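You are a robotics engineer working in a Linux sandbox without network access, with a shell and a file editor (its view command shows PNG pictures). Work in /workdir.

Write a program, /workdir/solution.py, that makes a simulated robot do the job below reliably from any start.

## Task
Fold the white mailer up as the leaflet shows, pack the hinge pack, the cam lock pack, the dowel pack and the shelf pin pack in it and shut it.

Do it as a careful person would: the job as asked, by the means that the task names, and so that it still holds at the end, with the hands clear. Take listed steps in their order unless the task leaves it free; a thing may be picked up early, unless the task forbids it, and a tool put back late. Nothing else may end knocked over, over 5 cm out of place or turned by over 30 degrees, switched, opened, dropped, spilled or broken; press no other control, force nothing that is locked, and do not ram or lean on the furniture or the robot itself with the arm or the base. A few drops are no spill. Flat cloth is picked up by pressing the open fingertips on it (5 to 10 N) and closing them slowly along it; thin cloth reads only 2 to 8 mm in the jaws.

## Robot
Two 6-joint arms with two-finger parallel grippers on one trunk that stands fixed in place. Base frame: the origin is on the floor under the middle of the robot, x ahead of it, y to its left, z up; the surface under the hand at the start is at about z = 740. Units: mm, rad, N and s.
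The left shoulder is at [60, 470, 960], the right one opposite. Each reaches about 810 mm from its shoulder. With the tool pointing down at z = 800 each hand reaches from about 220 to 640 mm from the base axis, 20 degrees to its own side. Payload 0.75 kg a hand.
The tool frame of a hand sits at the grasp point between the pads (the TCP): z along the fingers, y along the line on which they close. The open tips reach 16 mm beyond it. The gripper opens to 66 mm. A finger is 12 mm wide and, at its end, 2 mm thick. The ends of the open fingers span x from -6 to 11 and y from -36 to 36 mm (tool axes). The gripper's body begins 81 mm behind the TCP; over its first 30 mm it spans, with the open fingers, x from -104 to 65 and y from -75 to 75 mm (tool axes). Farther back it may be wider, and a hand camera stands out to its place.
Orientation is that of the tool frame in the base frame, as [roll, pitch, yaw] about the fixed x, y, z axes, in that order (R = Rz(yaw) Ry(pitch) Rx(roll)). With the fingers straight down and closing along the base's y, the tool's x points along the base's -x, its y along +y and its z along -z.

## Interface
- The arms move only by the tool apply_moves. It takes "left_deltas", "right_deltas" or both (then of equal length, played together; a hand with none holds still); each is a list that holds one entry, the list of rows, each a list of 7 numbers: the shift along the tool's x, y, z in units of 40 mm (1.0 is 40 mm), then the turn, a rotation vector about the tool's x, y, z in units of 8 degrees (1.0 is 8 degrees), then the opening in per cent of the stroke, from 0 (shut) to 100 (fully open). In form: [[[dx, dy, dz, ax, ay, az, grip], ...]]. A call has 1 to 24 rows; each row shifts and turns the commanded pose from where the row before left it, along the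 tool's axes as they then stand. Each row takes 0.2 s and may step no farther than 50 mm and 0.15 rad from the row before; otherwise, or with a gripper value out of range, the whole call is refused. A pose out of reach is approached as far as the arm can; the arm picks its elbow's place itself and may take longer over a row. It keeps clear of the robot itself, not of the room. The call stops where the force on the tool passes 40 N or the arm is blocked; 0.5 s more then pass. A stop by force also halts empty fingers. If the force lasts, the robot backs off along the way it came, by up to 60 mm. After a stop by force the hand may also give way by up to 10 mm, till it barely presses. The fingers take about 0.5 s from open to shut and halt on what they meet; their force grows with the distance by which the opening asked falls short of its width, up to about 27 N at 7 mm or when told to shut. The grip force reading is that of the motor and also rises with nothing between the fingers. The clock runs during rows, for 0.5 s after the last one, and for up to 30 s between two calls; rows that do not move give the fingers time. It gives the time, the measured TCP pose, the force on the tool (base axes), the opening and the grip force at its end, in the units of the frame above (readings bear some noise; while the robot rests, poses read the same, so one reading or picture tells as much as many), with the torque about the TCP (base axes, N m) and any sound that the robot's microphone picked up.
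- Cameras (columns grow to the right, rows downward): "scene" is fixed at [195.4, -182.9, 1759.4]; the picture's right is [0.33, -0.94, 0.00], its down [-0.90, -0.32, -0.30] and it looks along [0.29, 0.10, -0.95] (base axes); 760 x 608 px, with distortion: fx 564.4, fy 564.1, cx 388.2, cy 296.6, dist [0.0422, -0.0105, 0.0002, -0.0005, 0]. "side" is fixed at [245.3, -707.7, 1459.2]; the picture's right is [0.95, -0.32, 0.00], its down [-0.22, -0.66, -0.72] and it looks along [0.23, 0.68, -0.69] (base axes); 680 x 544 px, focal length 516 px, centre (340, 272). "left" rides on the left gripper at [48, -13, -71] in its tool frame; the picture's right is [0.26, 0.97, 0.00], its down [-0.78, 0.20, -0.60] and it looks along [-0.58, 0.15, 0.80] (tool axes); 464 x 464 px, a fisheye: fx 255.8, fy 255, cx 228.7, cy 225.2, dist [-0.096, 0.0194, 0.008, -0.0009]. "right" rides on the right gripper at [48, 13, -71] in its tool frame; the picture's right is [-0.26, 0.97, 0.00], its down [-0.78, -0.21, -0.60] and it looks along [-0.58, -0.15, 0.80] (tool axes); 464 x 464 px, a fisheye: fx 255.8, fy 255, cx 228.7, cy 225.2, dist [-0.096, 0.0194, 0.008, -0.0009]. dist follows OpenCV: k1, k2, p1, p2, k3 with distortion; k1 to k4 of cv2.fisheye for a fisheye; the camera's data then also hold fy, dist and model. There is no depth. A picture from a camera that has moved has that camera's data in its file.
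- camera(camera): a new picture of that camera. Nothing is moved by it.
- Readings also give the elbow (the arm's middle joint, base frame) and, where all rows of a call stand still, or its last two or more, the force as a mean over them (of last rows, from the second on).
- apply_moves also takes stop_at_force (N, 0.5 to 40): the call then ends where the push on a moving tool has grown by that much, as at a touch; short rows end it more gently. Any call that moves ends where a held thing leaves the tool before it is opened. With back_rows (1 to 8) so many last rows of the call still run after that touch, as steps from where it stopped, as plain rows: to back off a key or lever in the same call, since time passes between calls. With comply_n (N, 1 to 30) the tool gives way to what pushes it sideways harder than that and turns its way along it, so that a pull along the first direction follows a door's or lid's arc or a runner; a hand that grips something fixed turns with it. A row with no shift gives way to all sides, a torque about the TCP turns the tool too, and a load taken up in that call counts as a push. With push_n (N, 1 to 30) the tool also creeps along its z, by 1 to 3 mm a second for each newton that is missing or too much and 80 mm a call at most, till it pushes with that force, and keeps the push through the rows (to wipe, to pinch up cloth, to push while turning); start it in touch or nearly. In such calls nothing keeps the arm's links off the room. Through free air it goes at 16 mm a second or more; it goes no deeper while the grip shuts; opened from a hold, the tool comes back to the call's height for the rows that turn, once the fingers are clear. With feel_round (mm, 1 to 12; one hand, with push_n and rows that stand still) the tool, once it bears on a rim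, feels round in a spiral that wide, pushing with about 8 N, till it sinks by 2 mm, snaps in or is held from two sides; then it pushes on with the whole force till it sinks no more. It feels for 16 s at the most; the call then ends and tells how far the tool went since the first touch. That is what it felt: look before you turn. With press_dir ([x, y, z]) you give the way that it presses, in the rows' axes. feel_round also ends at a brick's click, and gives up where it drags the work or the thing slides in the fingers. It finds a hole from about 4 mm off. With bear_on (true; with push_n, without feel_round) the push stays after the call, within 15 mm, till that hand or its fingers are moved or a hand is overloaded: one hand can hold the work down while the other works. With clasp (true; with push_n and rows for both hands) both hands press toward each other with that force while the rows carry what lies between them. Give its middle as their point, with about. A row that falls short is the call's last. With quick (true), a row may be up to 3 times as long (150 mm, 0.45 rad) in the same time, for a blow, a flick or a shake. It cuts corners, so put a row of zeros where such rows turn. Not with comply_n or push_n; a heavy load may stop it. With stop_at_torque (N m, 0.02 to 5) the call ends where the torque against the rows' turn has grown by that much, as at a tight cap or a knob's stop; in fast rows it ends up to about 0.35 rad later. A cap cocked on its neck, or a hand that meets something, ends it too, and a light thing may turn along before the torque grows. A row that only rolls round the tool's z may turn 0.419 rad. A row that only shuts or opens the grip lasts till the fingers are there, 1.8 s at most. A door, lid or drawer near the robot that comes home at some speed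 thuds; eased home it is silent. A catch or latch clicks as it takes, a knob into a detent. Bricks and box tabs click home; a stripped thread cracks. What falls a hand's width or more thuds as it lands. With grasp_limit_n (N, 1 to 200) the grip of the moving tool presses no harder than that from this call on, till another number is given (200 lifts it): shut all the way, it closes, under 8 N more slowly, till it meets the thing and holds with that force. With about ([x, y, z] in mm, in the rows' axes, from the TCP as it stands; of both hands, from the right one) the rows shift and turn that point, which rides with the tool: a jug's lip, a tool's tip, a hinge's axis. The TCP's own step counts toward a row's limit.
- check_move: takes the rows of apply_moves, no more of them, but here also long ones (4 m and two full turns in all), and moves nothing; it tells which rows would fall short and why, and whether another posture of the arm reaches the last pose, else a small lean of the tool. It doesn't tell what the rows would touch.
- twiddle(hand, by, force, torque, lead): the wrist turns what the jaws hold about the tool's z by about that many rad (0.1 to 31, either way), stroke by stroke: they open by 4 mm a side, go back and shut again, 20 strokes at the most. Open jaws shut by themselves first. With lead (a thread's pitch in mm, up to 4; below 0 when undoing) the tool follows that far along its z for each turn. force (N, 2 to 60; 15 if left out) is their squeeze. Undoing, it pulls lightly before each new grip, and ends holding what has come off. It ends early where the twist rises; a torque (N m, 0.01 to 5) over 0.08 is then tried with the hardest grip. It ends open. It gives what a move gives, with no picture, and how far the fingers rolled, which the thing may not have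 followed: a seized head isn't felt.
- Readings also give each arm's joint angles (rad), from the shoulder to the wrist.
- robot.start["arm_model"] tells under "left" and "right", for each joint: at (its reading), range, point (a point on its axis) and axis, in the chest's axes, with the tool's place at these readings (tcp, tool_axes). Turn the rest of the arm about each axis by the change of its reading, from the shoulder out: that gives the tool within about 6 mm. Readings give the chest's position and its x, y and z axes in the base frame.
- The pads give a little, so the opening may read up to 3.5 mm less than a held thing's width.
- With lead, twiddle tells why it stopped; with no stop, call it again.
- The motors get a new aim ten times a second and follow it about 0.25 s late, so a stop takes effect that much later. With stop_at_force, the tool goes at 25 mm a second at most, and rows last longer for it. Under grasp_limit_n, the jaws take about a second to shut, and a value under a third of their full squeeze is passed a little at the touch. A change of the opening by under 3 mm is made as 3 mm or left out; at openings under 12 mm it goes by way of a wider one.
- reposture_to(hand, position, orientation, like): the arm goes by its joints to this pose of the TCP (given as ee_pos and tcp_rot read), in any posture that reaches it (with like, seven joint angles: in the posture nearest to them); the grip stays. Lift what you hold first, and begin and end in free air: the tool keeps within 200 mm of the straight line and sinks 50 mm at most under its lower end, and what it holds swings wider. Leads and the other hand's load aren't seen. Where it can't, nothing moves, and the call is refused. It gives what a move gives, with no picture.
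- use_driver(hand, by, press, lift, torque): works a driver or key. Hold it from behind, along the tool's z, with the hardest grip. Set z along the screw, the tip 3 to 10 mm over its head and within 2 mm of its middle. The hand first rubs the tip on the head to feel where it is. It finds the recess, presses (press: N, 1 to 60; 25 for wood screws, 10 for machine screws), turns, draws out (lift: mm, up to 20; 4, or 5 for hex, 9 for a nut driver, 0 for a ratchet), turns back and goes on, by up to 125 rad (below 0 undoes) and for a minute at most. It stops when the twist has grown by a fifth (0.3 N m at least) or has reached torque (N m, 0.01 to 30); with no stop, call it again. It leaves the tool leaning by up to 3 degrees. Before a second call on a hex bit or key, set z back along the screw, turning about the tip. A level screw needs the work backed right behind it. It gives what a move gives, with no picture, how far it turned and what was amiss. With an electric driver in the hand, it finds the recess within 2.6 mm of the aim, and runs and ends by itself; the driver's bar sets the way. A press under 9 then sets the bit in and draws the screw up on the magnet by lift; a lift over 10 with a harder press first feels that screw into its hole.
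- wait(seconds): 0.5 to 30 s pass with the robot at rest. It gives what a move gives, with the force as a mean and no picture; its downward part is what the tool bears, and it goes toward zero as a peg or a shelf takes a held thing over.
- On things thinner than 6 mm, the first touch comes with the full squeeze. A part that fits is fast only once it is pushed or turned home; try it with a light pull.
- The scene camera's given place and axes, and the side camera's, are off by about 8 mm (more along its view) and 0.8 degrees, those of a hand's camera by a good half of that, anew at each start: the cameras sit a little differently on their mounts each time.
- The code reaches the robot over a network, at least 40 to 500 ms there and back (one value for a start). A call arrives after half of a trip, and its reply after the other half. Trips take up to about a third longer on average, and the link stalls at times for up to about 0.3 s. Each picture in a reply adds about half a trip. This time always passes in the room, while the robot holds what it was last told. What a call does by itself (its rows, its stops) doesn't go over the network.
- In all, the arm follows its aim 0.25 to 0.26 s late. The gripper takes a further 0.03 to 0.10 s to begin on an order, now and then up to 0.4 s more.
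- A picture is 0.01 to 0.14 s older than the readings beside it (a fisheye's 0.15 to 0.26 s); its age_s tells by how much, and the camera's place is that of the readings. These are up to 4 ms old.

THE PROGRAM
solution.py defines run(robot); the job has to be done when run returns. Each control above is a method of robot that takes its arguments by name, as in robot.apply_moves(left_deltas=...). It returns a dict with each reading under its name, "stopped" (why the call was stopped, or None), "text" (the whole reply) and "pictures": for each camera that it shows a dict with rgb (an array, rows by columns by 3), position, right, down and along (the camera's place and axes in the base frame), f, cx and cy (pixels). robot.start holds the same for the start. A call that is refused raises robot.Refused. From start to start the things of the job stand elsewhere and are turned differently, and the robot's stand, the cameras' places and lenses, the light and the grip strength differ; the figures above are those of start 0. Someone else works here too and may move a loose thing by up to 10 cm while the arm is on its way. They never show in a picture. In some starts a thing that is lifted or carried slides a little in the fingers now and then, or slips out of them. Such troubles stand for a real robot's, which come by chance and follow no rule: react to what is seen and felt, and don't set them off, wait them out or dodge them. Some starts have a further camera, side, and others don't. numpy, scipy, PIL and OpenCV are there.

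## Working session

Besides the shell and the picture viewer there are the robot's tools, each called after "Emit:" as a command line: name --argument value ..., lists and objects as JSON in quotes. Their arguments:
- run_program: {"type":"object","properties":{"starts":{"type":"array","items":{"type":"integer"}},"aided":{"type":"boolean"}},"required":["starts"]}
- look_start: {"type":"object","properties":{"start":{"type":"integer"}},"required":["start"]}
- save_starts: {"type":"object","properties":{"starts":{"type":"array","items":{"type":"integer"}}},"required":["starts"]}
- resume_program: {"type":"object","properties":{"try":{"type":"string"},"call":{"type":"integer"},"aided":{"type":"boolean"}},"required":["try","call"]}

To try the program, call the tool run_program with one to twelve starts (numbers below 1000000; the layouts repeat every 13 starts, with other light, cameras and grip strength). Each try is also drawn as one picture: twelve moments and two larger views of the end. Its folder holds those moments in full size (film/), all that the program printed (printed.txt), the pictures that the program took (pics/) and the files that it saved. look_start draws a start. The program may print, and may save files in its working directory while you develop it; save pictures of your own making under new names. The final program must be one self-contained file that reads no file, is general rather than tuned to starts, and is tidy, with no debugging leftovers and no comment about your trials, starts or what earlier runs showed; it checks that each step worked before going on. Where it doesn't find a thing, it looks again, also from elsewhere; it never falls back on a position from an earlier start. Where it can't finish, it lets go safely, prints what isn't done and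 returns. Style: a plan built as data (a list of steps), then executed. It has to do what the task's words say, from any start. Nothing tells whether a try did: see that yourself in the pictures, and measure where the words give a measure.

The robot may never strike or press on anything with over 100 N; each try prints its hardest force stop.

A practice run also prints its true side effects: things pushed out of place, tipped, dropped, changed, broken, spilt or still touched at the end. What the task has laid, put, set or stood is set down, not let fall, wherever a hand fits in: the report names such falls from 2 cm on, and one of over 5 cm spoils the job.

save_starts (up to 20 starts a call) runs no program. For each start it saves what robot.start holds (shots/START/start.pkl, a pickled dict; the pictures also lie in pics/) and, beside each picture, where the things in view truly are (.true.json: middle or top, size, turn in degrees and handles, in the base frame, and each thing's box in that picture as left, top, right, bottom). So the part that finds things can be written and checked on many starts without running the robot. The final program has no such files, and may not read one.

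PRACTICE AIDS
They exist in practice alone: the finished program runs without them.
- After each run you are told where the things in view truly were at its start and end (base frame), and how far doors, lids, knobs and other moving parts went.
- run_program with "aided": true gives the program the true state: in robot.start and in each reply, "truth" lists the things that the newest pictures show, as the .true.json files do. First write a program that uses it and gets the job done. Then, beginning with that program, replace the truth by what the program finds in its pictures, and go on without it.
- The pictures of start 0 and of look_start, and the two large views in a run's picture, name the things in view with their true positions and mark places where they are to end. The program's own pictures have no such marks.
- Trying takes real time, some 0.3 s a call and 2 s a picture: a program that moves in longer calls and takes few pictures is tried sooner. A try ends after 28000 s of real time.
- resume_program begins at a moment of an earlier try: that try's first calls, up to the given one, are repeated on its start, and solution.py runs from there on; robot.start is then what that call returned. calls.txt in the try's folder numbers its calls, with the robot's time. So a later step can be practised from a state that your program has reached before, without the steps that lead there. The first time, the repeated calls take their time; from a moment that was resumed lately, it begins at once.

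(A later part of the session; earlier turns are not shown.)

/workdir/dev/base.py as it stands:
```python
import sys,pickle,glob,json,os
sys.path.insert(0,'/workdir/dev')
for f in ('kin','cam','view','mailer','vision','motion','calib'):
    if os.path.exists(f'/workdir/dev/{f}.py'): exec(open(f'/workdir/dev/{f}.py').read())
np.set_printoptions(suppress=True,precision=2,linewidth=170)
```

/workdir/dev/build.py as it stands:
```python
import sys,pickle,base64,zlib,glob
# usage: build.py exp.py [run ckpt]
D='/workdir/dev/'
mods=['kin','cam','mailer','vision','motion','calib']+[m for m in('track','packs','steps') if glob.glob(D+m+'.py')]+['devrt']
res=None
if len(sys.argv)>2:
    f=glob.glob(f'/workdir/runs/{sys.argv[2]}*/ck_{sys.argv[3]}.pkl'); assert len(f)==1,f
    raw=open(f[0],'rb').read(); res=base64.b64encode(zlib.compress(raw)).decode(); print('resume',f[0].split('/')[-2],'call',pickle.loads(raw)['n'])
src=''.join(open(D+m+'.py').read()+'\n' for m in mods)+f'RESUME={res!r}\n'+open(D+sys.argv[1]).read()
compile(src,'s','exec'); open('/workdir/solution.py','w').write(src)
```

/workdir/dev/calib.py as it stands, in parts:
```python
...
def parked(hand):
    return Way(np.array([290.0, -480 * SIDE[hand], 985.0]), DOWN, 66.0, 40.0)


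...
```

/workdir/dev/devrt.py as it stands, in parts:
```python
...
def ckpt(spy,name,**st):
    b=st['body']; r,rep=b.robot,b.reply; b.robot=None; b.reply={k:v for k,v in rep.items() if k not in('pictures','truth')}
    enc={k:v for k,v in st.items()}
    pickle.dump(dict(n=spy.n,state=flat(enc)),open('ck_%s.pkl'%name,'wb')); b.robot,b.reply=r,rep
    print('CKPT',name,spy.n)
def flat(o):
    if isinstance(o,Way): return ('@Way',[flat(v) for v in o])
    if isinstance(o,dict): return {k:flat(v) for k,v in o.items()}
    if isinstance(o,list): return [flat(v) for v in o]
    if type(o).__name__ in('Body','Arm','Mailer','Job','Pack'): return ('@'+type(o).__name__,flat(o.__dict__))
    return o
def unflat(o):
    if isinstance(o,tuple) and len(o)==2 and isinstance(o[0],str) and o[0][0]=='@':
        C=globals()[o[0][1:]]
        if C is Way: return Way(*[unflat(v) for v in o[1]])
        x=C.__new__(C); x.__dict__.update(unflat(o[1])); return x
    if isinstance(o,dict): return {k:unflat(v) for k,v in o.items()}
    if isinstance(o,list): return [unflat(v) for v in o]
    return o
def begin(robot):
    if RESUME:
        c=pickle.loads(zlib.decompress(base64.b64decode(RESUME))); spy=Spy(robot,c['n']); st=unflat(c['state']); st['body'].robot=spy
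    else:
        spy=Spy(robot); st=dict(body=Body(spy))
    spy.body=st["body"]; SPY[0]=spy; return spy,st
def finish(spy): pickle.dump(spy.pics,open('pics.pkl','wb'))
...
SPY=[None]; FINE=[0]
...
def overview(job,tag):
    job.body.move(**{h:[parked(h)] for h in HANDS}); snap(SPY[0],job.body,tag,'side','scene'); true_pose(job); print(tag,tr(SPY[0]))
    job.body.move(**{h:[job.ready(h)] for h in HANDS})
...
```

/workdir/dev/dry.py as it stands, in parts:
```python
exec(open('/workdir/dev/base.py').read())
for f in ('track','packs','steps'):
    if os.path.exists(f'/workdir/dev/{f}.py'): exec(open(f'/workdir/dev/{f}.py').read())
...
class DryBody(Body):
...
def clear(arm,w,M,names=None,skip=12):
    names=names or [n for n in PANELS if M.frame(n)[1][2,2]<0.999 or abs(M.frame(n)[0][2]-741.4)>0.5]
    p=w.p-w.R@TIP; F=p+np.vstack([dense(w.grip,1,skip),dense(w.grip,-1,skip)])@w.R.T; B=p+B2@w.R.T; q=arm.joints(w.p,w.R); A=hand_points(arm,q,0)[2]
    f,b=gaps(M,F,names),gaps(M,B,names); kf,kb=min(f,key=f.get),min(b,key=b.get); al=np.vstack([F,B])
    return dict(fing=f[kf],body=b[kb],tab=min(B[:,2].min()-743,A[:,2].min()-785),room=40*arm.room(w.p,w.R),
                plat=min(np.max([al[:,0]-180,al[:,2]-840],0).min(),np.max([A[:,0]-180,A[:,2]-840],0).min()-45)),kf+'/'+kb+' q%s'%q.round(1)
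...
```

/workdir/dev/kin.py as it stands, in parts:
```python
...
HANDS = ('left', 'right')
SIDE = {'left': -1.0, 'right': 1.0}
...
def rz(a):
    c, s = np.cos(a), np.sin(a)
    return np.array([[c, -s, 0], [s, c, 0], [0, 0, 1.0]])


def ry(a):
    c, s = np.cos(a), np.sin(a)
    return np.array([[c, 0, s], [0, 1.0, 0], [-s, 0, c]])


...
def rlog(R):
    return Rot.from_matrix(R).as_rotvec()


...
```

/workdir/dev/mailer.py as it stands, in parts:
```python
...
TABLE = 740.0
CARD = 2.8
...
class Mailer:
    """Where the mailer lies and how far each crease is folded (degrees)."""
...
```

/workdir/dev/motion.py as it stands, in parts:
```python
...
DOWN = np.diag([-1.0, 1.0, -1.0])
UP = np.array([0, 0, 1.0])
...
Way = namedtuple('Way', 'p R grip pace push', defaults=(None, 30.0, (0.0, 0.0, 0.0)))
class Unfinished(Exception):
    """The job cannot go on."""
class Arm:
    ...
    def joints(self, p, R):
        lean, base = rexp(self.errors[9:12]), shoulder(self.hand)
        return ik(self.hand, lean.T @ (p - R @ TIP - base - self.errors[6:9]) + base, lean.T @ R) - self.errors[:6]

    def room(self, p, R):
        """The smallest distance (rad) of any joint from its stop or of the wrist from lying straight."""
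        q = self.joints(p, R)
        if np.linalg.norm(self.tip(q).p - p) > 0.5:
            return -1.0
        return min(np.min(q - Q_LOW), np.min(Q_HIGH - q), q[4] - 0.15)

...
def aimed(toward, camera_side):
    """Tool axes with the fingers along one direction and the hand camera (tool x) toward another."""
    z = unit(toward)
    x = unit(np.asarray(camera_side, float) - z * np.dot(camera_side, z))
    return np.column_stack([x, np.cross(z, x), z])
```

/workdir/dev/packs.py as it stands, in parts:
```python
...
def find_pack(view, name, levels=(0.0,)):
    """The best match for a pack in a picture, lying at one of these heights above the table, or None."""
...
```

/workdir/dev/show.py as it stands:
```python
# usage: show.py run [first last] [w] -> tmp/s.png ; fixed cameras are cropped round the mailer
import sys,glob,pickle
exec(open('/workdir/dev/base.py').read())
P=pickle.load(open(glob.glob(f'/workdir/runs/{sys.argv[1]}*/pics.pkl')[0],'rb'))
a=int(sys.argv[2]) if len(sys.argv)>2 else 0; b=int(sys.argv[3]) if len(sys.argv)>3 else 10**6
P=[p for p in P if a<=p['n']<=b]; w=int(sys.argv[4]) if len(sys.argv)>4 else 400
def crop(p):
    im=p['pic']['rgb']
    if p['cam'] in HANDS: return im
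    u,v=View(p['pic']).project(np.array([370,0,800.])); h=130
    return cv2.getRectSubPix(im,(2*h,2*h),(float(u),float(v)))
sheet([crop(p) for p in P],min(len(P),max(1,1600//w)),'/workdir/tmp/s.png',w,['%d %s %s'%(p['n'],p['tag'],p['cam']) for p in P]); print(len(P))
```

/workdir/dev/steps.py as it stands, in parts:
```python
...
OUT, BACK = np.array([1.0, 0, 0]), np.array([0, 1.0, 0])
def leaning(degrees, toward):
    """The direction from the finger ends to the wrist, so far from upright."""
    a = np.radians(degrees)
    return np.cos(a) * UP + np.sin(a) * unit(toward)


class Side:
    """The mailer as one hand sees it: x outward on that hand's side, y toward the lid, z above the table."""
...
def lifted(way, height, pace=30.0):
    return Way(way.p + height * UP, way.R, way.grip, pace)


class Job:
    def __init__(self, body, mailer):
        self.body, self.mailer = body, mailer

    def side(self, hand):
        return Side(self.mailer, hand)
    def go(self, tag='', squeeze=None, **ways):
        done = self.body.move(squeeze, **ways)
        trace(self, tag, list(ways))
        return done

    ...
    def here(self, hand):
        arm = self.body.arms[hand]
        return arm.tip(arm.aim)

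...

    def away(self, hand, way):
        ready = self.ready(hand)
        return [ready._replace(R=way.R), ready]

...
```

View /workdir/tmp/s.png

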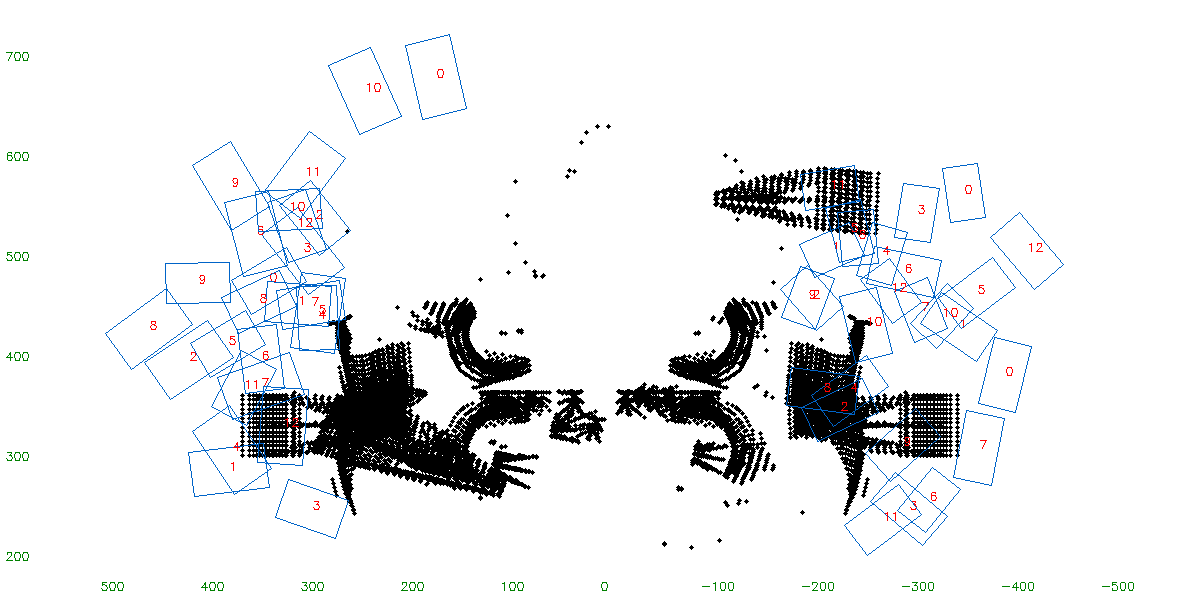

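```bash
cd /workdir; cat > dev/carry.py <<'E'
# ---------------------------------------------------------------- handling the packs
PACK_LEAN, PACK_BITE = 20.0, 7.0
LOOKOUTS = ((330.0, 470.0, 985.0), (460.0, 330.0, 960.0), (300.0, 260.0, 985.0))


def hand_for(pack):
    return 'left' if pack.y > 0 else 'right'


def search_packs(job, names):
    """Looks for packs on the table, with the fixed cameras and then from ever new places with the hands."""
    body, found = job.body, {}

    def look(camera):
        view = body.look(camera)
        for name in names:
            pack = find_pack(view, name)
            if pack and (name not in found or pack.score > found[name].score):
                found[name] = pack
        return all(name in found and found[name].score > 0.55 for name in names)

    job.go('park', **{hand: [parked(hand)] for hand in HANDS})
    if not any(look(camera) for camera in body.fixed):
        for x, y, z in LOOKOUTS:
            job.go('lookout', **{hand: [Way(np.array([x, -y * SIDE[hand], z]), ry(-0.4) @ DOWN, 66.0, 40.0)] * 2 for hand in HANDS})
            if any(look(hand) for hand in HANDS):
                break
        job.go('park', **{hand: [parked(hand)] for hand in HANDS})
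    job.packs.update(found)
    for name in names:
        if name not in found:
            raise Unfinished('the %s was not found' % name)


def pack_grip(name, pack, heading, lean):
    """The open jaws round a pack, with the hand camera toward one of its ends and the wrist leaning to the other."""
    ahead = rz(heading) @ OUT
    return Way(np.array([pack.x, pack.y, TABLE + pack.level + PACK_BITE]), aimed(-leaning(lean, -ahead), ahead),
               min(PACKS[name][0][1] + 20, 66.0), 10.0)


def ease_of(arm, way):
    """How much room (about rad) a grip and the way down to it leave to the joints' stops and the robot's platform."""
    corners = np.array([(-104, 0, -96), (65, 0, -76), (30, 77, -97), (30, -77, -97), (-30, 77, -97), (-30, -77, -97)])
    corners = way.p + corners @ way.R.T
    platform = np.min(np.maximum(corners[:, 0] - 186, corners[:, 2] - 845)) / 100
    bend = min(arm.joints(way.p + rise * UP, way.R)[2] for rise in (0, 70)) - 0.4
    return min(arm.room(way.p, way.R), arm.room(way.p + 70 * UP, way.R), platform, bend, 0.3)


def choose_grip(arm, name, pack, leans):
    """The first lean at which the pack is within easy reach, and the better of its two headings."""
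    for lean in leans:
        ease, heading = max((ease_of(arm, pack_grip(name, pack, heading, lean)), heading) for heading in (pack.yaw, pack.yaw + np.pi))
        if ease > 0.08:
            return heading, lean
    return None


def take_pack(job, name, leans):
    """Looks at a pack from just above, grips and lifts it. Gives the hand and its lean, or None if that failed."""
    body = job.body
    for _ in range(4):
        pack = job.packs[name]
        hand = hand_for(pack)
        choice = choose_grip(body.arms[hand], name, pack, leans)
        if choice is None:
            return None
        heading, lean = choice
        around = pack_grip(name, pack, heading, lean)
        above = lifted(around, 55, 15)
        job.go('above', **{hand: job.travel(hand, above) + [above] * 2})
        seen = find_pack(body.look(hand), name)
        if seen is None or seen.score < 0.5:
            search_packs(job, [name])
            continue
        job.packs[name], turn = seen, (seen.yaw - heading + np.pi / 2) % np.pi - np.pi / 2
        if np.hypot(seen.x - pack.x, seen.y - pack.y) > 15 or abs(turn) > 0.25:
            continue
        around = pack_grip(name, seen, heading + turn, lean)
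        shut = around._replace(grip=0.0)
        job.go('grip', **{hand: [lifted(around, 30, 10), around, around] + [shut] * 4 + [lifted(shut, 12, 6)]})
        if holds(job, hand, name):
            return hand, lean
        job.go('off', **{hand: [around, around, above]})
    return None


def holds(job, hand, name):
    return -5 < job.body.reply[hand + '_opening'] - PACKS[name][0][1] < 3


def set_down(job, hand, name, goal, way_there, way_back):
    """Carries the held pack to its place and lets it go there. Tells whether it was held all the way."""
    shut, free = goal._replace(grip=0.0), goal._replace(grip=PACKS[name][0][1] + 9)
    job.go('carry', **{hand: [way._replace(grip=0.0) for way in way_there] + [lifted(shut, 8, 10)]})
    kept = holds(job, hand, name)
    if kept:
        job.go('down', **{hand: [lifted(shut, 0, 3), shut._replace(push=-3 * UP), shut._replace(push=-3 * UP)]})
        job.go('release', **{hand: [free] * 3 + [way._replace(grip=free.grip) for way in way_back]})
    return kept


def stow_pack(job, name, level):
    taken = take_pack(job, name, [PACK_LEAN])
    hand = taken[0]
    side = job.side(hand)

    def way(x, y, z, pace):
        return side.way((x, y, z), leaning(PACK_LEAN, -BACK), BACK, pace=pace)

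    into = [way(200, -22, 92, 15), way(32, -22, 92, 20), way(32, -8, 68, 10)]
    set_down(job, hand, name, way(32, 3, CARD + level + PACK_BITE, 10), [lifted(job.here(hand), 35, 12), way(230, -22, 54, 25)] + into, into[:0:-1])
    return hand
E
python3 - <<'E'
import re
s=open('/workdir/dev/steps.py').read()
s=s.replace("        self.body, self.mailer = body, mailer\n\n    def side","        self.body, self.mailer, self.packs = body, mailer, {}\n\n    def side")
s=s.replace('''    def away(self, hand, way):''','''    def travel(self, hand, way):
        """The way to a pose above the table, over everything that stands on it."""
        now = self.here(hand)
        if np.linalg.norm(now.p - way.p) < 40 and np.linalg.norm(rlog(now.R.T @ way.R)) < 0.6:
            return [way]
        return [lifted(now, max(TABLE + 120 - now.p[2], 0)), lifted(way, max(TABLE + 120 - way.p[2], 0), 40), way]

    def away(self, hand, way):''')
open('/workdir/dev/steps.py','w').write(s)
for f in ('build.py','dry.py'):
    s=open('/workdir/dev/'+f).read().replace("'packs','steps')","'packs','steps','carry','lid')"); open('/workdir/dev/'+f,'w').write(s)
s=open('/workdir/dev/devrt.py').read()
s=s.replace("    if isinstance(o,dict): return {k:flat","    if isinstance(o,Pack): return ('@Pack',list(o))\n    if isinstance(o,dict): return {k:flat").replace("if C is Way: return Way(","if C in (Way,Pack): return C(")
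open('/workdir/dev/devrt.py','w').write(s)
E
cat > tmp/k2.py <<'E'
exec(open('/workdir/dev/dry.py').read())
b=DryBody()
for s in range(13):
    T={}
    for f in glob.glob(f'/workdir/shots/{s}/pics/*.true.json'): T.update({t['name']:t for t in json.load(open(f))['things']})
    out=[]
    for n in PACKS:
        t=T[n]; p=Pack(*t['centre'][:2],np.radians(t['yaw'])); c=choose_grip(b.arms[hand_for(p)],n,p,[20,5,35,-10,45,-25,-40])
        out.append('%s %s'%(n[0],c and '%d/%d'%(np.degrees(c[0]),c[1])))
    print(s,out)
M=Mailer(372,0,np.radians(-90),{'front':90,'back':89,'lid':7,**{h+k:90 for h in HANDS for k in (' outer',' top',' inner',' front ear',' back ear')}})
for h in HANDS:
  side=Side(M,h)
  for x,y,z in ((230,-22,54),(200,-22,92),(120,-22,92),(32,-22,92),(32,-8,68),(32,3,32),(32,3,10)):
    w=side.way((x,y,z),leaning(20,-BACK),BACK,54); d,s=clear(b.arms[h],w,M); print(h,(x,y,z),{k:round(v) for k,v in d.items()},s)
E
python3 tmp/k2.py
```

```text
0 ['h None', 'd 167/20', 'c 301/20', 's 188/5']
1 ['h 97/20', 'd 235/20', 'c 265/20', 's 114/20']
2 ['h 124/20', 'd 296/20', 'c 39/20', 's 221/20']
3 ['h 38/20', 'd 229/20', 'c None', 's -9/20']
4 ['h -146/20', 'd 306/20', 'c 182/20', 's -17/20']
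5 ['h 172/20', 'd 307/20', 'c 121/20', 's 14/20']
6 ['h 13/20', 'd 78/20', 'c 187/20', 's 141/20']
7 ['h 109/20', 'd 169/20', 'c 279/20', 's -158/20']
8 ['h 126/20', 'd 262/20', 'c 294/20', 's 5/20']
9 ['h 31/20', 'd 312/20', 'c 271/20', 's 340/20']
10 ['h 24/35', 'd 194/20', 'c -87/20', 's 137/20']
11 ['h -37/20', 'd 128/35', 'c 152/20', 's 99/20']
12 ['h 176/20', 'd -140/20', 'c 19/20', 's 216/20']
left (230, -22, 54) {'fing': 81, 'body': 74, 'tab': 107, 'room': 14, 'plat': 32} left wing/left wing q[ 0.8  0.3  2.2 -0.6  0.5 -1.8]
left (200, -22, 92) {'fing': 72, 'body': 64, 'tab': 145, 'room': 20, 'plat': 48} left wing/left wing q[ 0.9  0.2  2.1 -0.5  0.6 -1.9]
left (120, -22, 92) {'fing': 38, 'body': 34, 'tab': 145, 'room': 25, 'plat': 48} left top/flap q[ 1.   0.4  1.8 -0.4  0.8 -1.8]
left (32, -22, 92) {'fing': 44, 'body': 32, 'tab': 145, 'room': 24, 'plat': 48} front/flap q[ 1.1  0.6  1.4 -0.4  1.  -1.8]
left (32, -8, 68) {'fing': 28, 'body': 21, 'tab': 121, 'room': 22, 'plat': 46} left inner/lid q[ 1.1  0.7  1.4 -0.4  0.9 -1.8]
left (32, 3, 32) {'fing': 12, 'body': 14, 'tab': 85, 'room': 19, 'plat': 45} left top/lid q[ 1.1  0.8  1.4 -0.4  0.9 -1.8]
left (32, 3, 10) {'fing': 4, 'body': 16, 'tab': 63, 'room': 17, 'plat': 45} left inner/lid q[ 1.1  0.8  1.4 -0.4  0.8 -1.8]
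right (230, -22, 54) {'fing': 81, 'body': 74, 'tab': 107, 'room': 14, 'plat': 32} right wing/right wing q[ 0.8  0.3  2.2 -0.6  0.5 -1.8]
right (200, -22, 92) {'fing': 72, 'body': 64, 'tab': 145, 'room': 20, 'plat': 48} right wing/right wing q[ 0.9  0.2  2.1 -0.5  0.6 -1.9]
right (120, -22, 92) {'fing': 38, 'body': 34, 'tab': 145, 'room': 25, 'plat': 48} right top/flap q[ 1.   0.4  1.8 -0.4  0.8 -1.8]
right (32, -22, 92) {'fing': 44, 'body': 32, 'tab': 145, 'room': 24, 'plat': 48} front/flap q[ 1.1  0.6  1.4 -0.4  1.  -1.8]
right (32, -8, 68) {'fing': 28, 'body': 21, 'tab': 121, 'room': 22, 'plat': 46} right inner/lid q[ 1.1  0.7  1.4 -0.4  0.9 -1.8]
right (32, 3, 32) {'fing': 12, 'body': 14, 'tab': 85, 'room': 19, 'plat': 45} right top/lid q[ 1.1  0.8  1.4 -0.4  0.9 -1.8]
right (32, 3, 10) {'fing': 4, 'body': 16, 'tab': 63, 'room': 17, 'plat': 45} right top/lid q[ 1.1  0.8  1.4 -0.4  0.8 -1.8]
```

```bash
cd /workdir; cat > tmp/k3.py <<'E'
exec(open('/workdir/dev/dry.py').read())
b=DryBody()
for n,p in (('hinge pack',Pack(683,164,np.radians(13))),('cam lock pack',Pack(251,288,np.radians(-109))),('dowel pack',Pack(240,-283,np.radians(128))),('dowel pack',Pack(251,-309,np.radians(49)))):
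    arm=b.arms[hand_for(p)]
    for h in (p.yaw,p.yaw+np.pi):
        for lean in (35,20,5,-10,-25,-35,-45):
            w=pack_grip(n,p,h,lean); c=w.p+np.array([(-104, 0, -96), (65, 0, -76), (30, 77, -97), (30, -77, -97), (-30, 77, -97), (-30, -77, -97)])@w.R.T
            if arm.room(w.p,w.R)>-0.1: print(n,round(np.degrees(h)),lean,'room %.2f %.2f'%(arm.room(w.p,w.R),arm.room(w.p+70*UP,w.R)),arm.joints(w.p,w.R),'plat %.0f tab %.0f'%(np.min(np.maximum(c[:,0]-181,c[:,2]-839)),c[:,2].min()-740))
E
python3 tmp/k3.py
```

```text
hinge pack 193 -45 room -0.01 0.13 [ 0.62  1.23  0.68 -0.81  0.82  1.29] plat 397 tab 15
cam lock pack -109 35 room 0.51 0.59 [0.26 0.4  2.51 1.19 0.66 0.39] plat 7 tab 26
cam lock pack -109 20 room 0.30 0.52 [0.47 0.28 2.51 0.89 0.45 0.88] plat 9 tab 62
cam lock pack -109 5 room 0.25 0.53 [0.68 0.25 2.47 0.21 0.4  1.73] plat 7 tab 88
cam lock pack -109 -10 room 0.42 0.67 [ 0.87  0.3   2.38 -0.28  0.57  2.36] plat -2 tab 71
cam lock pack -109 -25 room 0.41 0.53 [ 1.02  0.41  2.26 -0.46  0.82  2.64] plat -17 tab 48
cam lock pack -109 -35 room 0.31 0.42 [ 1.1   0.51  2.17 -0.52  0.99  2.74] plat -29 tab 32
cam lock pack -109 -45 room 0.25 0.35 [ 1.16  0.61  2.07 -0.55  1.15  2.81] plat -32 tab 15
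cam lock pack 71 35 room 0.70 0.91 [ 1.11  0.52  2.15 -0.51  0.99 -0.39] plat -29 tab 26
cam lock pack 71 20 room 0.59 0.81 [ 0.99  0.38  2.29 -0.41  0.74 -0.56] plat -11 tab 62
cam lock pack 71 5 room 0.35 0.62 [ 0.83  0.29  2.4  -0.16  0.5  -0.93] plat 2 tab 88
cam lock pack 71 -10 room 0.24 0.51 [ 0.64  0.25  2.48  0.45  0.39 -1.68] plat 9 tab 71
cam lock pack 71 -25 room 0.36 0.56 [ 0.42  0.3   2.52  1.04  0.51 -2.45] plat 9 tab 48
cam lock pack 71 -35 room 0.32 0.59 [ 0.28  0.38  2.51  1.19  0.66 -2.73] plat 7 tab 32
cam lock pack 71 -45 room 0.14 0.46 [ 0.16  0.49  2.49  1.25  0.83 -2.91] plat 13 tab 15
dowel pack 128 35 room 0.62 0.71 [0.33 0.43 2.4  0.9  0.77 0.43] plat 17 tab 26
dowel pack 128 20 room 0.40 0.63 [0.51 0.31 2.45 0.7  0.55 0.78] plat 9 tab 62
dowel pack 128 5 room 0.28 0.56 [0.72 0.26 2.46 0.21 0.43 1.44] plat 7 tab 88
dowel pack 128 -10 room 0.36 0.62 [ 0.93  0.28  2.43 -0.35  0.51  2.15] plat -2 tab 71
dowel pack 128 -25 room 0.50 0.68 [ 1.12  0.37  2.35 -0.62  0.72  2.55] plat -17 tab 48
dowel pack 128 -35 room 0.35 0.52 [ 1.21  0.46  2.29 -0.69  0.87  2.7 ] plat -30 tab 32
dowel pack 128 -45 room 0.26 0.40 [ 1.29  0.56  2.21 -0.73  1.03  2.8 ] plat -45 tab 15
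dowel pack 308 35 room 0.72 0.83 [ 1.23  0.47  2.28 -0.68  0.87 -0.43] plat -30 tab 26
dowel pack 308 20 room 0.49 0.72 [ 1.08  0.34  2.37 -0.55  0.64 -0.68] plat -21 tab 62
dowel pack 308 5 room 0.31 0.59 [ 0.89  0.27  2.44 -0.19  0.46 -1.18] plat -5 tab 88
dowel pack 308 -10 room 0.30 0.57 [ 0.67  0.26  2.46  0.41  0.45 -1.94] plat 9 tab 71
dowel pack 308 -25 room 0.47 0.68 [ 0.46  0.33  2.44  0.8   0.62 -2.49] plat 9 tab 48
dowel pack 308 -35 room 0.36 0.61 [ 0.34  0.42  2.4   0.9   0.77 -2.7 ] plat 17 tab 32
dowel pack 308 -45 room 0.22 0.44 [ 0.25  0.52  2.35  0.95  0.92 -2.83] plat 27 tab 15
dowel pack 49 35 room 0.18 0.09 [ 0.55  0.36  2.9   2.87  0.72 -0.05] plat -30 tab 26
dowel pack 49 20 room 0.01 0.12 [0.63 0.19 2.75 2.66 0.16 0.27] plat -16 tab 62
dowel pack 49 5 room 0.13 0.10 [0.69 0.21 2.56 0.05 0.28 2.92] plat -3 tab 88
dowel pack 49 -10 room 0.01 0.03 [ 0.72  0.31  2.36 -0.04  0.64  3.04] plat 9 tab 71
dowel pack 49 -25 room -0.02 -0.00 [ 0.74  0.46  2.15 -0.06  0.96  3.07] plat 21 tab 48
dowel pack 49 -35 room -0.03 -0.02 [ 0.75  0.57  2.02 -0.07  1.16  3.08] plat 32 tab 32
dowel pack 49 -45 room -0.03 -0.02 [ 0.76  0.69  1.88 -0.07  1.36  3.09] plat 43 tab 15
dowel pack 229 35 room 0.63 0.82 [ 0.75  0.59  2.   -0.06  1.17 -0.06] plat 32 tab 26
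dowel pack 229 20 room 0.72 0.92 [ 0.74  0.42  2.2  -0.05  0.87 -0.08] plat 15 tab 62
dowel pack 229 5 room 0.39 0.66 [ 0.71  0.28  2.41 -0.02  0.54 -0.12] plat 7 tab 88
dowel pack 229 -10 room 0.02 0.35 [ 0.68  0.19  2.61  0.19  0.17 -0.36] plat -2 tab 71
dowel pack 229 -25 room 0.02 0.03 [ 0.62  0.21  2.79  2.8   0.3  -3.03] plat -17 tab 48
dowel pack 229 -35 room -0.05 0.07 [0.56 0.33 2.89 2.87 0.68 3.11] plat -30 tab 32
dowel pack 229 -45 room 0.06 0.07 [0.47 0.56 2.94 2.85 1.13 2.99] plat -45 tab 15
```

```bash
cd /workdir; python3 - <<'E'
s=open('/workdir/dev/carry.py').read()
a=s.index('def pack_grip'); b=s.index('def choose_grip')
s=s[:a]+'''def pack_grip(name, pack, heading, lean):
    """The open jaws round a pack, with the hand camera toward one of its ends and the wrist leaning to the other.
    At the longest stretch they take it by its near end."""
    ahead = rz(heading) @ OUT
    point = np.array([pack.x, pack.y, TABLE + pack.level + PACK_BITE]) + (18.0 if lean < -40 else 0.0) * ahead
    return Way(point, aimed(-leaning(lean, -ahead), ahead), min(PACKS[name][0][1] + 20, 66.0), 10.0)


def ease_of(arm, way):
    """How much room (about rad) a grip and the way down to it leave to the joints' stops and the robot's platform."""
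    corners = way.p + HAND_CORNERS @ way.R.T
    platform = np.min(np.maximum(corners[:, 0] - 181, corners[:, 2] - 839)) / 100
    return min(arm.room(way.p, way.R), arm.room(way.p + 70 * UP, way.R), platform, 0.3)


'''+s[b:]
s=s.replace("ease > 0.08","ease > 0.05").replace("LOOKOUTS =","HAND_CORNERS = np.array([(-104, 0, -96), (65, 0, -76), (30, 77, -97), (30, -77, -97), (-30, 77, -97), (-30, -77, -97)])\nLOOKOUTS =")
s=s[:s.index('def stow_pack')]+'''def in_the_way(name, pack):
    """Whether a pack lies where the blank or the hands pass low over the table."""
    length, width, _ = PACKS[name][0]
    rim = np.array([(u * length / 2, v * width / 2, 0) for u in (-1, 0, 1) for v in (-1, 1)]) @ rz(pack.yaw).T
    x, y = pack.x + rim[:, 0], np.abs(pack.y + rim[:, 1])
    return bool(np.any((x < 635) & (y < 292) | (np.abs(x - 335) < 50) & (y < 378)))


def free_spot(job, hand, name, heading, lean):
    """The nearest place that is out of the way and where the pack is easy to take again."""
    pack, arm = job.packs[name], job.body.arms[hand]
    others = [other for key, other in job.packs.items() if key != name]
    spots = [Pack(x, -y * SIDE[hand], heading + turn) for x in range(280, 581, 20) for y in range(320, 481, 20)
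             for turn in np.radians(np.arange(-90, 91, 30))]
    for spot in sorted(spots, key=lambda s: np.hypot(s.x - pack.x, s.y - pack.y) + 30 * abs(s.yaw - heading)):
        if (not any(in_the_way(name, spot._replace(x=spot.x + dx, y=spot.y + 10 * SIDE[hand])) for dx in (-8, 8))
                and all(np.hypot(spot.x - other.x, spot.y - other.y) > 105 for other in others)
                and ease_of(arm, pack_grip(name, spot, spot.yaw, lean)) > 0.15
                and max(ease_of(arm, pack_grip(name, spot, spot.yaw + turn, PACK_LEAN)) for turn in (0, np.pi)) > 0.25):
            return spot
    raise Unfinished('there is no free place for the %s' % name)


def set_aside(job, name):
    """Moves a pack that is in the way or hard to reach to a better place on the table."""
    for _ in range(4):
        pack = job.packs[name]
        if not in_the_way(name, pack) and choose_grip(job.body.arms[hand_for(pack)], name, pack, [PACK_LEAN]):
            return
        taken = take_pack(job, name, [5, PACK_LEAN, -15, 35, -30, -45])
        if taken:
            hand, heading, lean = taken
            spot = free_spot(job, hand, name, heading, lean)
            goal = pack_grip(name, spot, spot.yaw, lean)
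            if set_down(job, hand, name, goal, [lifted(job.here(hand), 20, 10), lifted(goal, 32, 20)], [lifted(goal, 55, 15)]):
                job.packs[name] = spot
                continue
        search_packs(job, [name])
    raise Unfinished('the %s could not be set aside' % name)


'''+s[s.index('def stow_pack'):]
s=s.replace("return hand, lean","return hand, heading + turn, lean").replace("Gives the hand and its lean,","Gives the hand, its heading and its lean,")
s=s.replace("def stow_pack(job, name, level):","def stow_pack(job, name, below=None):")
s=s.replace("    side = job.side(hand)\n\n    def way(x, y, z, pace)","    side, x, level = job.side(hand), 50 - PACKS[below or name][0][1] / 2, CARD + (PACKS[below][0][2] if below else 0)\n\n    def way(x, y, z, pace)")
s=s.replace("way(32, -22, 92, 20), way(32, -8, 68, 10)","way(x, -22, 92, 20), way(x, -8, 68, 10)").replace("way(32, 3, CARD + level + PACK_BITE, 10)","way(x, 3, level + PACK_BITE, 10)")
open('/workdir/dev/carry.py','w').write(s)
E
python3 tmp/k2.py | head -13
cat > dev/exp28.py <<'E'
def packs_truth():
    return ' '.join('%s%s/%.0f/t%s'%(k[0],t['centre'],t['yaw'],t['tilt']) for k,t in SPY[0].truth.items() if 'pack' in k)
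def run(robot):
    spy,st=begin(robot); b=st['body']; job=Job(b,st['M'])
    try:
        search_packs(job,list(PACKS)); print({k:np.array(v) for k,v in job.packs.items()},packs_truth())
        for n in PACKS: set_aside(job,n); print(n,np.array(job.packs[n]),packs_truth())
        for n,below in (('hinge pack',None),('dowel pack',None),('cam lock pack','hinge pack'),('shelf pin pack','dowel pack')):
            h=stow_pack(job,n,below); look(job,h); print(n,packs_truth()); job.go('away',**{h:job.away(h,job.here(h))})
        overview(job,'packed'); ckpt(spy,'packed',body=b,M=job.mailer)
    finally: finish(spy)
E
cd dev; python3 build.py exp28.py 054 tray
```

```text
0 ['h None', 'd 167/20', 'c 301/20', 's 188/5']
1 ['h 97/20', 'd 235/20', 'c 265/20', 's 114/20']
2 ['h 124/20', 'd 296/20', 'c 39/20', 's 221/20']
3 ['h 38/20', 'd 229/20', 'c -109/20', 's -9/20']
4 ['h -146/20', 'd 306/20', 'c 182/20', 's -17/20']
5 ['h 172/20', 'd 307/20', 'c 121/20', 's 14/20']
6 ['h 13/20', 'd 78/20', 'c 187/20', 's 141/20']
7 ['h 109/20', 'd 169/20', 'c 279/20', 's -158/20']
8 ['h 126/20', 'd 262/20', 'c 294/20', 's 5/20']
9 ['h 31/20', 'd 312/20', 'c 271/20', 's 340/20']
10 ['h 24/35', 'd 194/20', 'c -87/20', 's 137/20']
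11 ['h -37/20', 'd 128/20', 'c 152/20', 's 99/20']
12 ['h 176/20', 'd -140/20', 'c 19/20', 's 216/20']
resume 054_start0 call 236
```

Emit:
resume_program --try "054_start0" --call 236 --aided true

```text
start 0: the program ran to its end; ended at 1104 s after 69 calls; force stops 0; side effects: none; picture: runs/056_start0/film.png
truly, at the start (base frame, mm): white mailer middle [339.0, -84.0, 741.0], turned -121.0 degrees; hinge pack middle [683.0, 164.0, 751.0], turned 13.0 degrees; white mailer inside top [342.0, -86.0, 743.0], turned -121.0 degrees; cam lock pack middle [479.0, 331.0, 749.0], turned 121.0 degrees; dowel pack middle [385.0, -405.0, 749.0], turned -13.0 degrees; shelf pin pack middle [567.0, -364.0, 748.0], turned 8.0 degrees; white mailer left front ear middle [329.0, 62.0, 741.0], turned to -0.0 degrees (shut 90.0, open 0.0); white mailer left outer wall middle [406.0, 25.0, 741.0], turned to -0.0 degrees (shut 90.0, open 0.0); white mailer left wall top middle [423.0, 53.0, 741.0], turned to 0.0 degrees (shut 90.0, open 0.0); white mailer left inner wall middle [440.0, 81.0, 741.0], turned to 0.0 degrees (shut 90.0, open 0.0); white mailer front wall middle [266.0, -39.0, 741.0], turned to 0.0 degrees (shut 90.0, open 0.0); white mailer right back ear middle [348.0, -231.0, 741.0], turned to 0.0 degrees (shut 90.0, open 0.0); white mailer left back ear middle [474.0, -26.0, 741.0], turned to 0.0 degrees (shut 90.0, open 0.0); white mailer right outer wall middle [272.0, -193.0, 741.0], turned to -0.0 degrees (shut 90.0, open 0.0); white mailer right lid wing middle [428.0, -266.0, 741.0], turned to 0.0 degrees (shut 90.0, open 0.0); white mailer back wall middle [412.0, -129.0, 741.0], turned to -0.0 degrees (shut 90.0, open 0.0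)
truly, at the end (base frame, mm): white mailer middle [374.0, -1.0, 741.0], turned -89.0 degrees; hinge pack middle [379.0, 27.0, 754.0], turned 1.0 degrees; white mailer inside top [378.0, -1.0, 743.0], turned -89.0 degrees; cam lock pack middle [379.0, 28.0, 774.0], turned -179.0 degrees; dowel pack middle [378.0, -30.0, 752.0], turned -179.0 degrees; shelf pin pack middle [377.0, -30.0, 769.0], turned 1.0 degrees; white mailer right lid wing middle [427.0, -108.0, 856.0], turned to 0.7 degrees (shut 90.0, open 0.0); white mailer left lid wing middle [423.0, 109.0, 856.0], turned to 0.0 degrees (shut 90.0, open 0.0); white mailer right wall top middle [376.0, -96.0, 801.0], turned to 90.0 degrees (shut 90.0, open 0.0); white mailer left wall top middle [372.0, 95.0, 801.0], turned to 90.3 degrees (shut 90.0, open 0.0); white mailer right outer wall middle [376.0, -99.0, 771.0], turned to 89.5 degrees (shut 90.0, open 0.0); white mailer left outer wall middle [372.0, 98.0, 771.0], turned to 89.5 degrees (shut 90.0, open 0.0); white mailer right inner wall middle [376.0, -92.0, 772.0], turned to 89.3 degrees (shut 90.0, open 0.0); white mailer left inner wall middle [372.0, 91.0, 771.0], turned to 89.0 degrees (shut 90.0, open 0.0); white mailer right back ear middle [407.0, -95.0, 770.0], turned to 89.5 degrees (shut 90.0, open 0.0); white mailer left back ear middle [404.0, 95.0, 770.0], turned to 89.5 degrees (shut 90.0, open 0.0)
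truly, parts that move: white mailer left front ear turns from 90 (shut) to 0 (open) degrees: -0 at the start, -0 to 90 on the way, 89.5 at the end; white mailer left outer wall turns from 90 (shut) to 0 (open) degrees: -0 at the start, -0 to 90.4 on the way, 89.5 at the end; white mailer left wall top turns from 90 (shut) to 0 (open) degrees: 0 at the start, -0.7 to 98.1 on the way, 90.3 at the end; white mailer left inner wall turns from 90 (shut) to 0 (open) degrees: 0 at the start, 0 to 109.8 on the way, 89 at the end; white mailer front wall turns from 90 (shut) to 0 (open) degrees: 0 at the start, 0 to 91 on the way, 90.4 at the end; white mailer right back ear turns from 90 (shut) to 0 (open) degrees: 0 at the start, 0 to 90 on the way, 89.5 at the end; white mailer left back ear turns from 90 (shut) to 0 (open) degrees: 0 at the start, 0 to 99.6 on the way, 89.5 at the end; white mailer right outer wall turns from 90 (shut) to 0 (open) degrees: -0 at the start, -0 to 90.4 on the way, 89.5 at the end
22/t0
278 away | r [251.  -29.4 149. ] e[ 1.   0.6 -1. ] F[0.1 0.1 1.9] o0  M[374.0, -1.0, 741.0] -89.0 t0 lfe=90 liw=89 low=90 lwt=90 rbe=90 riw=89 rlw=1 row=90 rwt=90
280 above | l [-341.1   91.2   60.5] e[-1.7 -0.8 -1.5] F[-0.1  0.4  2.1] o60  M[374.0, -1.0, 741.0] -89.0 t0 lbe=90 low=90 lwt=90 rbe=90 riw=89 rlw=1 row=90 rwt=90 tf=1
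282 grip | l [-340.1   89.5   19. ] e[-0.  -2.1  0. ] F[ 0.9  2.3 -4.1] o39  M[374.0, -1.0, 741.0] -89.0 t0 lbe=90 low=90 lwt=90 rbe=90 riw=89 rlw=1 row=90 rwt=90 tf=1
285 carry | l [-27.    3.1  40.1] e[0.5 0.1 0.3] F[-4.6 -4.   0.4] o39  M[374.0, -1.0, 741.0] -89.0 t0 bw=89 fw=90 lbe=90 lfe=90 liw=89 low=90 lwt=90 lid=7 riw=89
286 down | l [-27.9   3.5  29.5] e[-0.4  0.5 -2.3] F[3.2 1.8 5. ] o39  M[374.0, -1.0, 741.0] -89.0 t0 bw=89 fw=90 lbe=90 lfe=90 liw=89 low=90 lwt=90 lid=7 riw=89
287 release | l [-28.9 -19.6  91.8] e[-1.4  2.4 -0.2] F[ 6.5  3.9 -2. ] o49  M[374.0, -1.0, 741.0] -89.0 t0 bw=89 fw=90 lbe=90 lfe=90 liw=89 low=90 lwt=90 lid=7 tf=1
cam lock pack h[379.0, 27.0, 754.0]/1/t0 c[379.0, 28.0, 774.0]/-179/t0 d[378.0, -30.0, 752.0]/-179/t0 s[560.0, -359.0, 748.0]/-22/t0
290 away | l [-250.   -30.5  148.1] e[-0.  -0.5 -1.9] F[1.2 1.4 2.2] o0  M[374.0, -1.0, 741.0] -89.0 t0 lbe=90 lfe=90 liw=89 low=90 lwt=90 riw=89 rlw=1 row=90 rwt=90
292 above | r [362.5 181.1  62.9] e[0.3 1.4 0.9] F[-0.7  1.   1.4] o56  M[374.0, -1.0, 741.0] -89.0 t0 fw=90 lbe=90 lfe=90 liw=89 low=90 lwt=90 lid=7 rlw=1 tf=1
294 grip | r [363.  179.   16.8] e[ 0.4 -0.1 -2.2] F[-1.7  5.4 -3. ] o35  M[374.0, -1.0, 741.0] -89.0 t0 fw=90 lbe=90 lfe=90 liw=89 low=90 lwt=90 lid=7 rlw=1 tf=1
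296 carry | r [30.5  3.7 36.6] e[-0.5  0.7  0.8] F[ 4.8 -3.7  0.6] o35  M[374.0, -1.0, 741.0] -89.0 t0 bw=89 fw=90 liw=89 lwt=90 lid=7 rbe=90 riw=89 rlw=1 row=90 rwt=90
297 down | r [29.6  4.4 29.2] e[-1.4  1.4  1.4] F[-1.7 -0.4  7.2] o35  M[374.0, -1.0, 741.0] -89.0 t0 bw=89 fw=90 liw=89 lwt=90 lid=7 rbe=90 riw=89 rlw=1 row=90 rwt=90
298 release | r [ 32.2 -21.9  89.1] e[ 1.2  0.1 -2.9] F[-6.1  3.5 -0.9] o45  M[374.0, -1.0, 741.0] -89.0 t0 bw=89 fw=90 lwt=90 lid=7 rbe=90 riw=89 rlw=1 row=90 rwt=90 tf=1
shelf pin pack h[379.0, 27.0, 754.0]/1/t0 c[379.0, 28.0, 774.0]/-179/t0 d[378.0, -30.0, 752.0]/-179/t0 s[377.0, -30.0, 769.0]/1/t0
301 away | r [250.3 -29.1 149.1] e[ 0.3  0.9 -0.9] F[-0.6  1.4  0.4] o0  M[374.0, -1.0, 741.0] -89.0 t0 lfe=90 liw=89 low=90 lwt=90 rbe=90 riw=89 rlw=1 row=90 rwt=90
packed M[374.0, -1.0, 741.0] -89.0 t0 lwt=90 rlw=1 rwt=90
CKPT packed 305
```

```bash
cd /workdir; cut -c1-150 runs/056_start0/printed.txt | head -32; python3 dev/show.py 056 240 310 320; tail -8 runs/056_start0/calls.txt | cut -c1-200
```

```text
237 park | l [-483.   -76.4  248.3] e[-0.6 -0.8  3.3] F[ 1.5  0.6 -2.8] o66 | r [478.3 -91.7 246.9] e[0.9 0.7 1.9] F[-0.2 -0.7 -2.3] o66  M[374.0, -1.
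{'hinge pack': array([682.1, 162.2,   0.2,   0. ,   0.7]), 'dowel pack': array([ 384.8, -404.7,   -0.2,    0. ,    0.7]), 'cam lock pack': array([479.
239 above | l [-155.6  294.    64.1] e[-1.5  0.7  2.1] F[0.2 0.5 2. ] o66  M[374.0, -1.0, 741.0] -89.0 t0 bw=89 lbe=90 liw=89 low=90 lwt=90 lid=7 tf=1
241 grip | l [-156.3  291.6   16. ] e[-3. -1. -3.] F[ 6.3  8.9 -4.8] o44  M[374.0, -1.0, 741.0] -89.0 t0 bw=89 lbe=90 lfe=90 liw=89 low=90 lwt=90 lid=
242 carry | l [-355.3  194.    14.7] e[-1.6 -0.6 -0.3] F[-0.3 -3.8  1.2] o44  M[374.0, -1.0, 741.0] -89.0 t0 bw=89 lbe=90 lfe=90 liw=89 low=90 lwt=90 
243 down | l [-354.3  197.2   10.7] e[-0.7  2.6  3.7] F[-1.4 -4.5  8.8] o44  M[374.0, -1.0, 741.0] -89.0 t0 bw=89 lbe=90 lfe=90 liw=89 low=90 lwt=90 l
244 release | l [-354.8  194.5   63.5] e[-1.2 -0.2  1.5] F[ 1.8  4.6 -3.9] o54  M[374.0, -1.0, 741.0] -89.0 t0 bw=89 lbe=90 lfe=90 liw=89 low=90 lwt=9
hinge pack [580.  360.    3.4   0.    1. ] h[582.0, 362.0, 751.0]/13/t0 c[479.0, 331.0, 749.0]/121/t0 d[385.0, -405.0, 749.0]/-13/t0 s[567.0, -364.0, 
dowel pack [ 384.8 -404.7   -0.2    0.     0.7] h[582.0, 362.0, 751.0]/13/t0 c[479.0, 331.0, 749.0]/121/t0 d[385.0, -405.0, 749.0]/-13/t0 s[567.0, -36
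246 above | l [-328.1  110.3   61.8] e[-0.8 -0.5 -0.2] F[1.6 0.7 2.1] o60  M[374.0, -1.0, 741.0] -89.0 t0 bw=89 fw=90 lbe=90 lfe=90 liw=89 low=90 lwt=
248 grip | l [-330.2  109.3   18.4] e[-1.3 -0.8 -0.6] F[ 0.2  1.5 -3.6] o39  M[374.0, -1.0, 741.0] -89.0 t0 bw=89 fw=90 lbe=90 lfe=90 liw=89 low=90 lw
249 carry | l [-340.    91.4   15.4] e[-0.6 -0.5  0.4] F[0.9 0.9 1.4] o39  M[374.0, -1.0, 741.0] -89.0 t0 bw=89 fw=90 lbe=90 lfe=90 liw=89 low=90 lwt=
250 down | l [-340.8   89.8    5.9] e[-1.4 -2.1 -1.1] F[-1.3 -0.7  6.8] o39  M[374.0, -1.0, 741.0] -89.0 t0 bw=89 fw=90 lbe=90 lfe=90 liw=89 low=90 lw
251 release | l [-339.8   92.3   64.2] e[-0.4  0.4  2.2] F[-0.8 -1.  -2.6] o49  M[374.0, -1.0, 741.0] -89.0 t0 bw=89 fw=90 lbe=90 lfe=90 liw=89 low=90
cam lock pack [460.  340.    2.1   0.    1. ] h[582.0, 362.0, 751.0]/13/t0 c[459.0, 341.0, 749.0]/121/t0 d[385.0, -405.0, 749.0]/-13/t0 s[567.0, -364.
252 above | r [367.  186.8  64.4] e[0.3 1.3 2.4] F[0.1 0.2 1.8] o56  M[374.0, -1.0, 741.0] -89.0 t0 lbe=90 lfe=90 liw=89 low=90 lwt=90 rbe=90 rlw=1 rw
254 grip | r [366.7 183.7  15.5] e[ 0.2 -2.9 -3.5] F[ 0.5  0.4 -3. ] o35  M[374.0, -1.0, 741.0] -89.0 t0 lbe=90 lfe=90 liw=89 low=90 lwt=90 rbe=90 rlw
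255 carry | r [362.3 180.1  16. ] e[0.1 0.4 1. ] F[-0.7 -1.2  1.3] o35  M[374.0, -1.0, 741.0] -89.0 t0 lbe=90 lfe=90 liw=89 low=90 lwt=90 rbe=90 rlw=1
256 down | r [362.3 180.5   8.3] e[0.1 0.8 1.3] F[-0.2  0.5  7.3] o35  M[374.0, -1.0, 741.0] -89.0 t0 lbe=90 lfe=90 liw=89 low=90 lwt=90 rbe=90 rlw=1 
257 release | r [362.8 178.5  59.2] e[ 0.6 -1.2 -2.8] F[-0.5  0.2 -1.7] o45  M[374.0, -1.0, 741.0] -89.0 t0 lbe=90 lfe=90 liw=89 low=90 lwt=90 rbe=90 
shelf pin pack [ 560.  -360.     2.7    0.     1. ] h[582.0, 362.0, 751.0]/13/t0 c[459.0, 341.0, 749.0]/121/t0 d[385.0, -405.0, 749.0]/-13/t0 s[560.0,
258 above | l [-358.1  211.4   60.8] e[-0.8 -0.9 -1.2] F[0.3 1.7 1.6] o65  M[374.0, -1.0, 741.0] -89.0 t0 lbe=90 lwt=90 rbe=90 rlw=1 row=90 rwt=90
260 grip | l [-359.9  211.8   17.2] e[-1.4 -1.5 -1.8] F[ 1.4  5.3 -3.7] o44  M[374.0, -1.0, 741.0] -89.0 t0 lbe=90 low=90 rbe=90 rlw=1 row=90 rwt=90
262 carry | l [-27.8   2.2  16.5] e[-0.3 -0.8 -1.3] F[-5.7 -2.9  1. ] o44  M[374.0, -1.0, 741.0] -89.0 t0 bw=89 fw=90 lbe=90 lfe=90 liw=89 low=90 lwt=
263 down | l [-26.3   2.5   7.3] e[ 1.2 -0.5 -2.5] F[0.3 1.1 3.4] o44  M[374.0, -1.0, 741.0] -89.0 t0 bw=89 fw=90 lbe=90 lfe=90 liw=89 low=90 lwt=90 l
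264 release | l [-28.3 -19.8  91.8] e[-0.8  2.2 -0.2] F[ 7.   4.1 -1.4] o54  M[374.0, -1.0, 741.0] -89.0 t0 bw=89 fw=90 lbe=90 lfe=90 liw=89 low=90 lw
hinge pack h[379.0, 26.0, 754.0]/1/t0 c[459.0, 341.0, 749.0]/121/t0 d[385.0, -405.0, 749.0]/-13/t0 s[560.0, -359.0, 748.0]/-22/t0
267 away | l [-250.6  -30.2  149. ] e[-0.6 -0.2 -1. ] F[1.2 1.1 0.8] o0  M[374.0, -1.0, 741.0] -89.0 t0 fw=90 lbe=90 lfe=90 liw=89 low=90 lwt=90 lid=7
268 above | r [404.4   5.2  61.6] e[ 0.6  1.4 -0.4] F[-0.4  0.2  1.1] o58  M[374.0, -1.0, 741.0] -89.0 t0 bw=89 fw=90 lbe=90 lfe=90 liw=89 low=90 lwt=
270 grip | r [405.    3.7  18. ] e[ 1.4 -1.  -1. ] F[ 0.4  3.6 -3.8] o36  M[374.0, -1.0, 741.0] -89.0 t0 bw=89 fw=90 lbe=90 lfe=90 liw=89 low=90 lwt=9
273 carry | r [30.6  3.5 17.5] e[-0.4  0.5 -0.3] F[ 4.7 -2.7  1.9] o36  M[374.0, -1.0, 741.0] -89.0 t0 bw=89 fw=90 lfe=90 liw=89 lid=7 rbe=90 riw=89 r
274 down | r [28.9  3.5  9.2] e[-2.1  0.5 -0.6] F[ 1.8 -1.1  4. ] o36  M[374.0, -1.0, 741.0] -89.0 t0 bw=89 fw=90 lfe=90 liw=89 low=90 lid=7 rbe=90 ri
13
298 1091.7 s apply_moves
299 1091.8 s camera
300 1097.5 s apply_moves
301 1099.0 s apply_moves
302 1101.0 s apply_moves
303 1101.2 s camera
304 1101.5 s camera
305 1103.6 s apply_moves
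```

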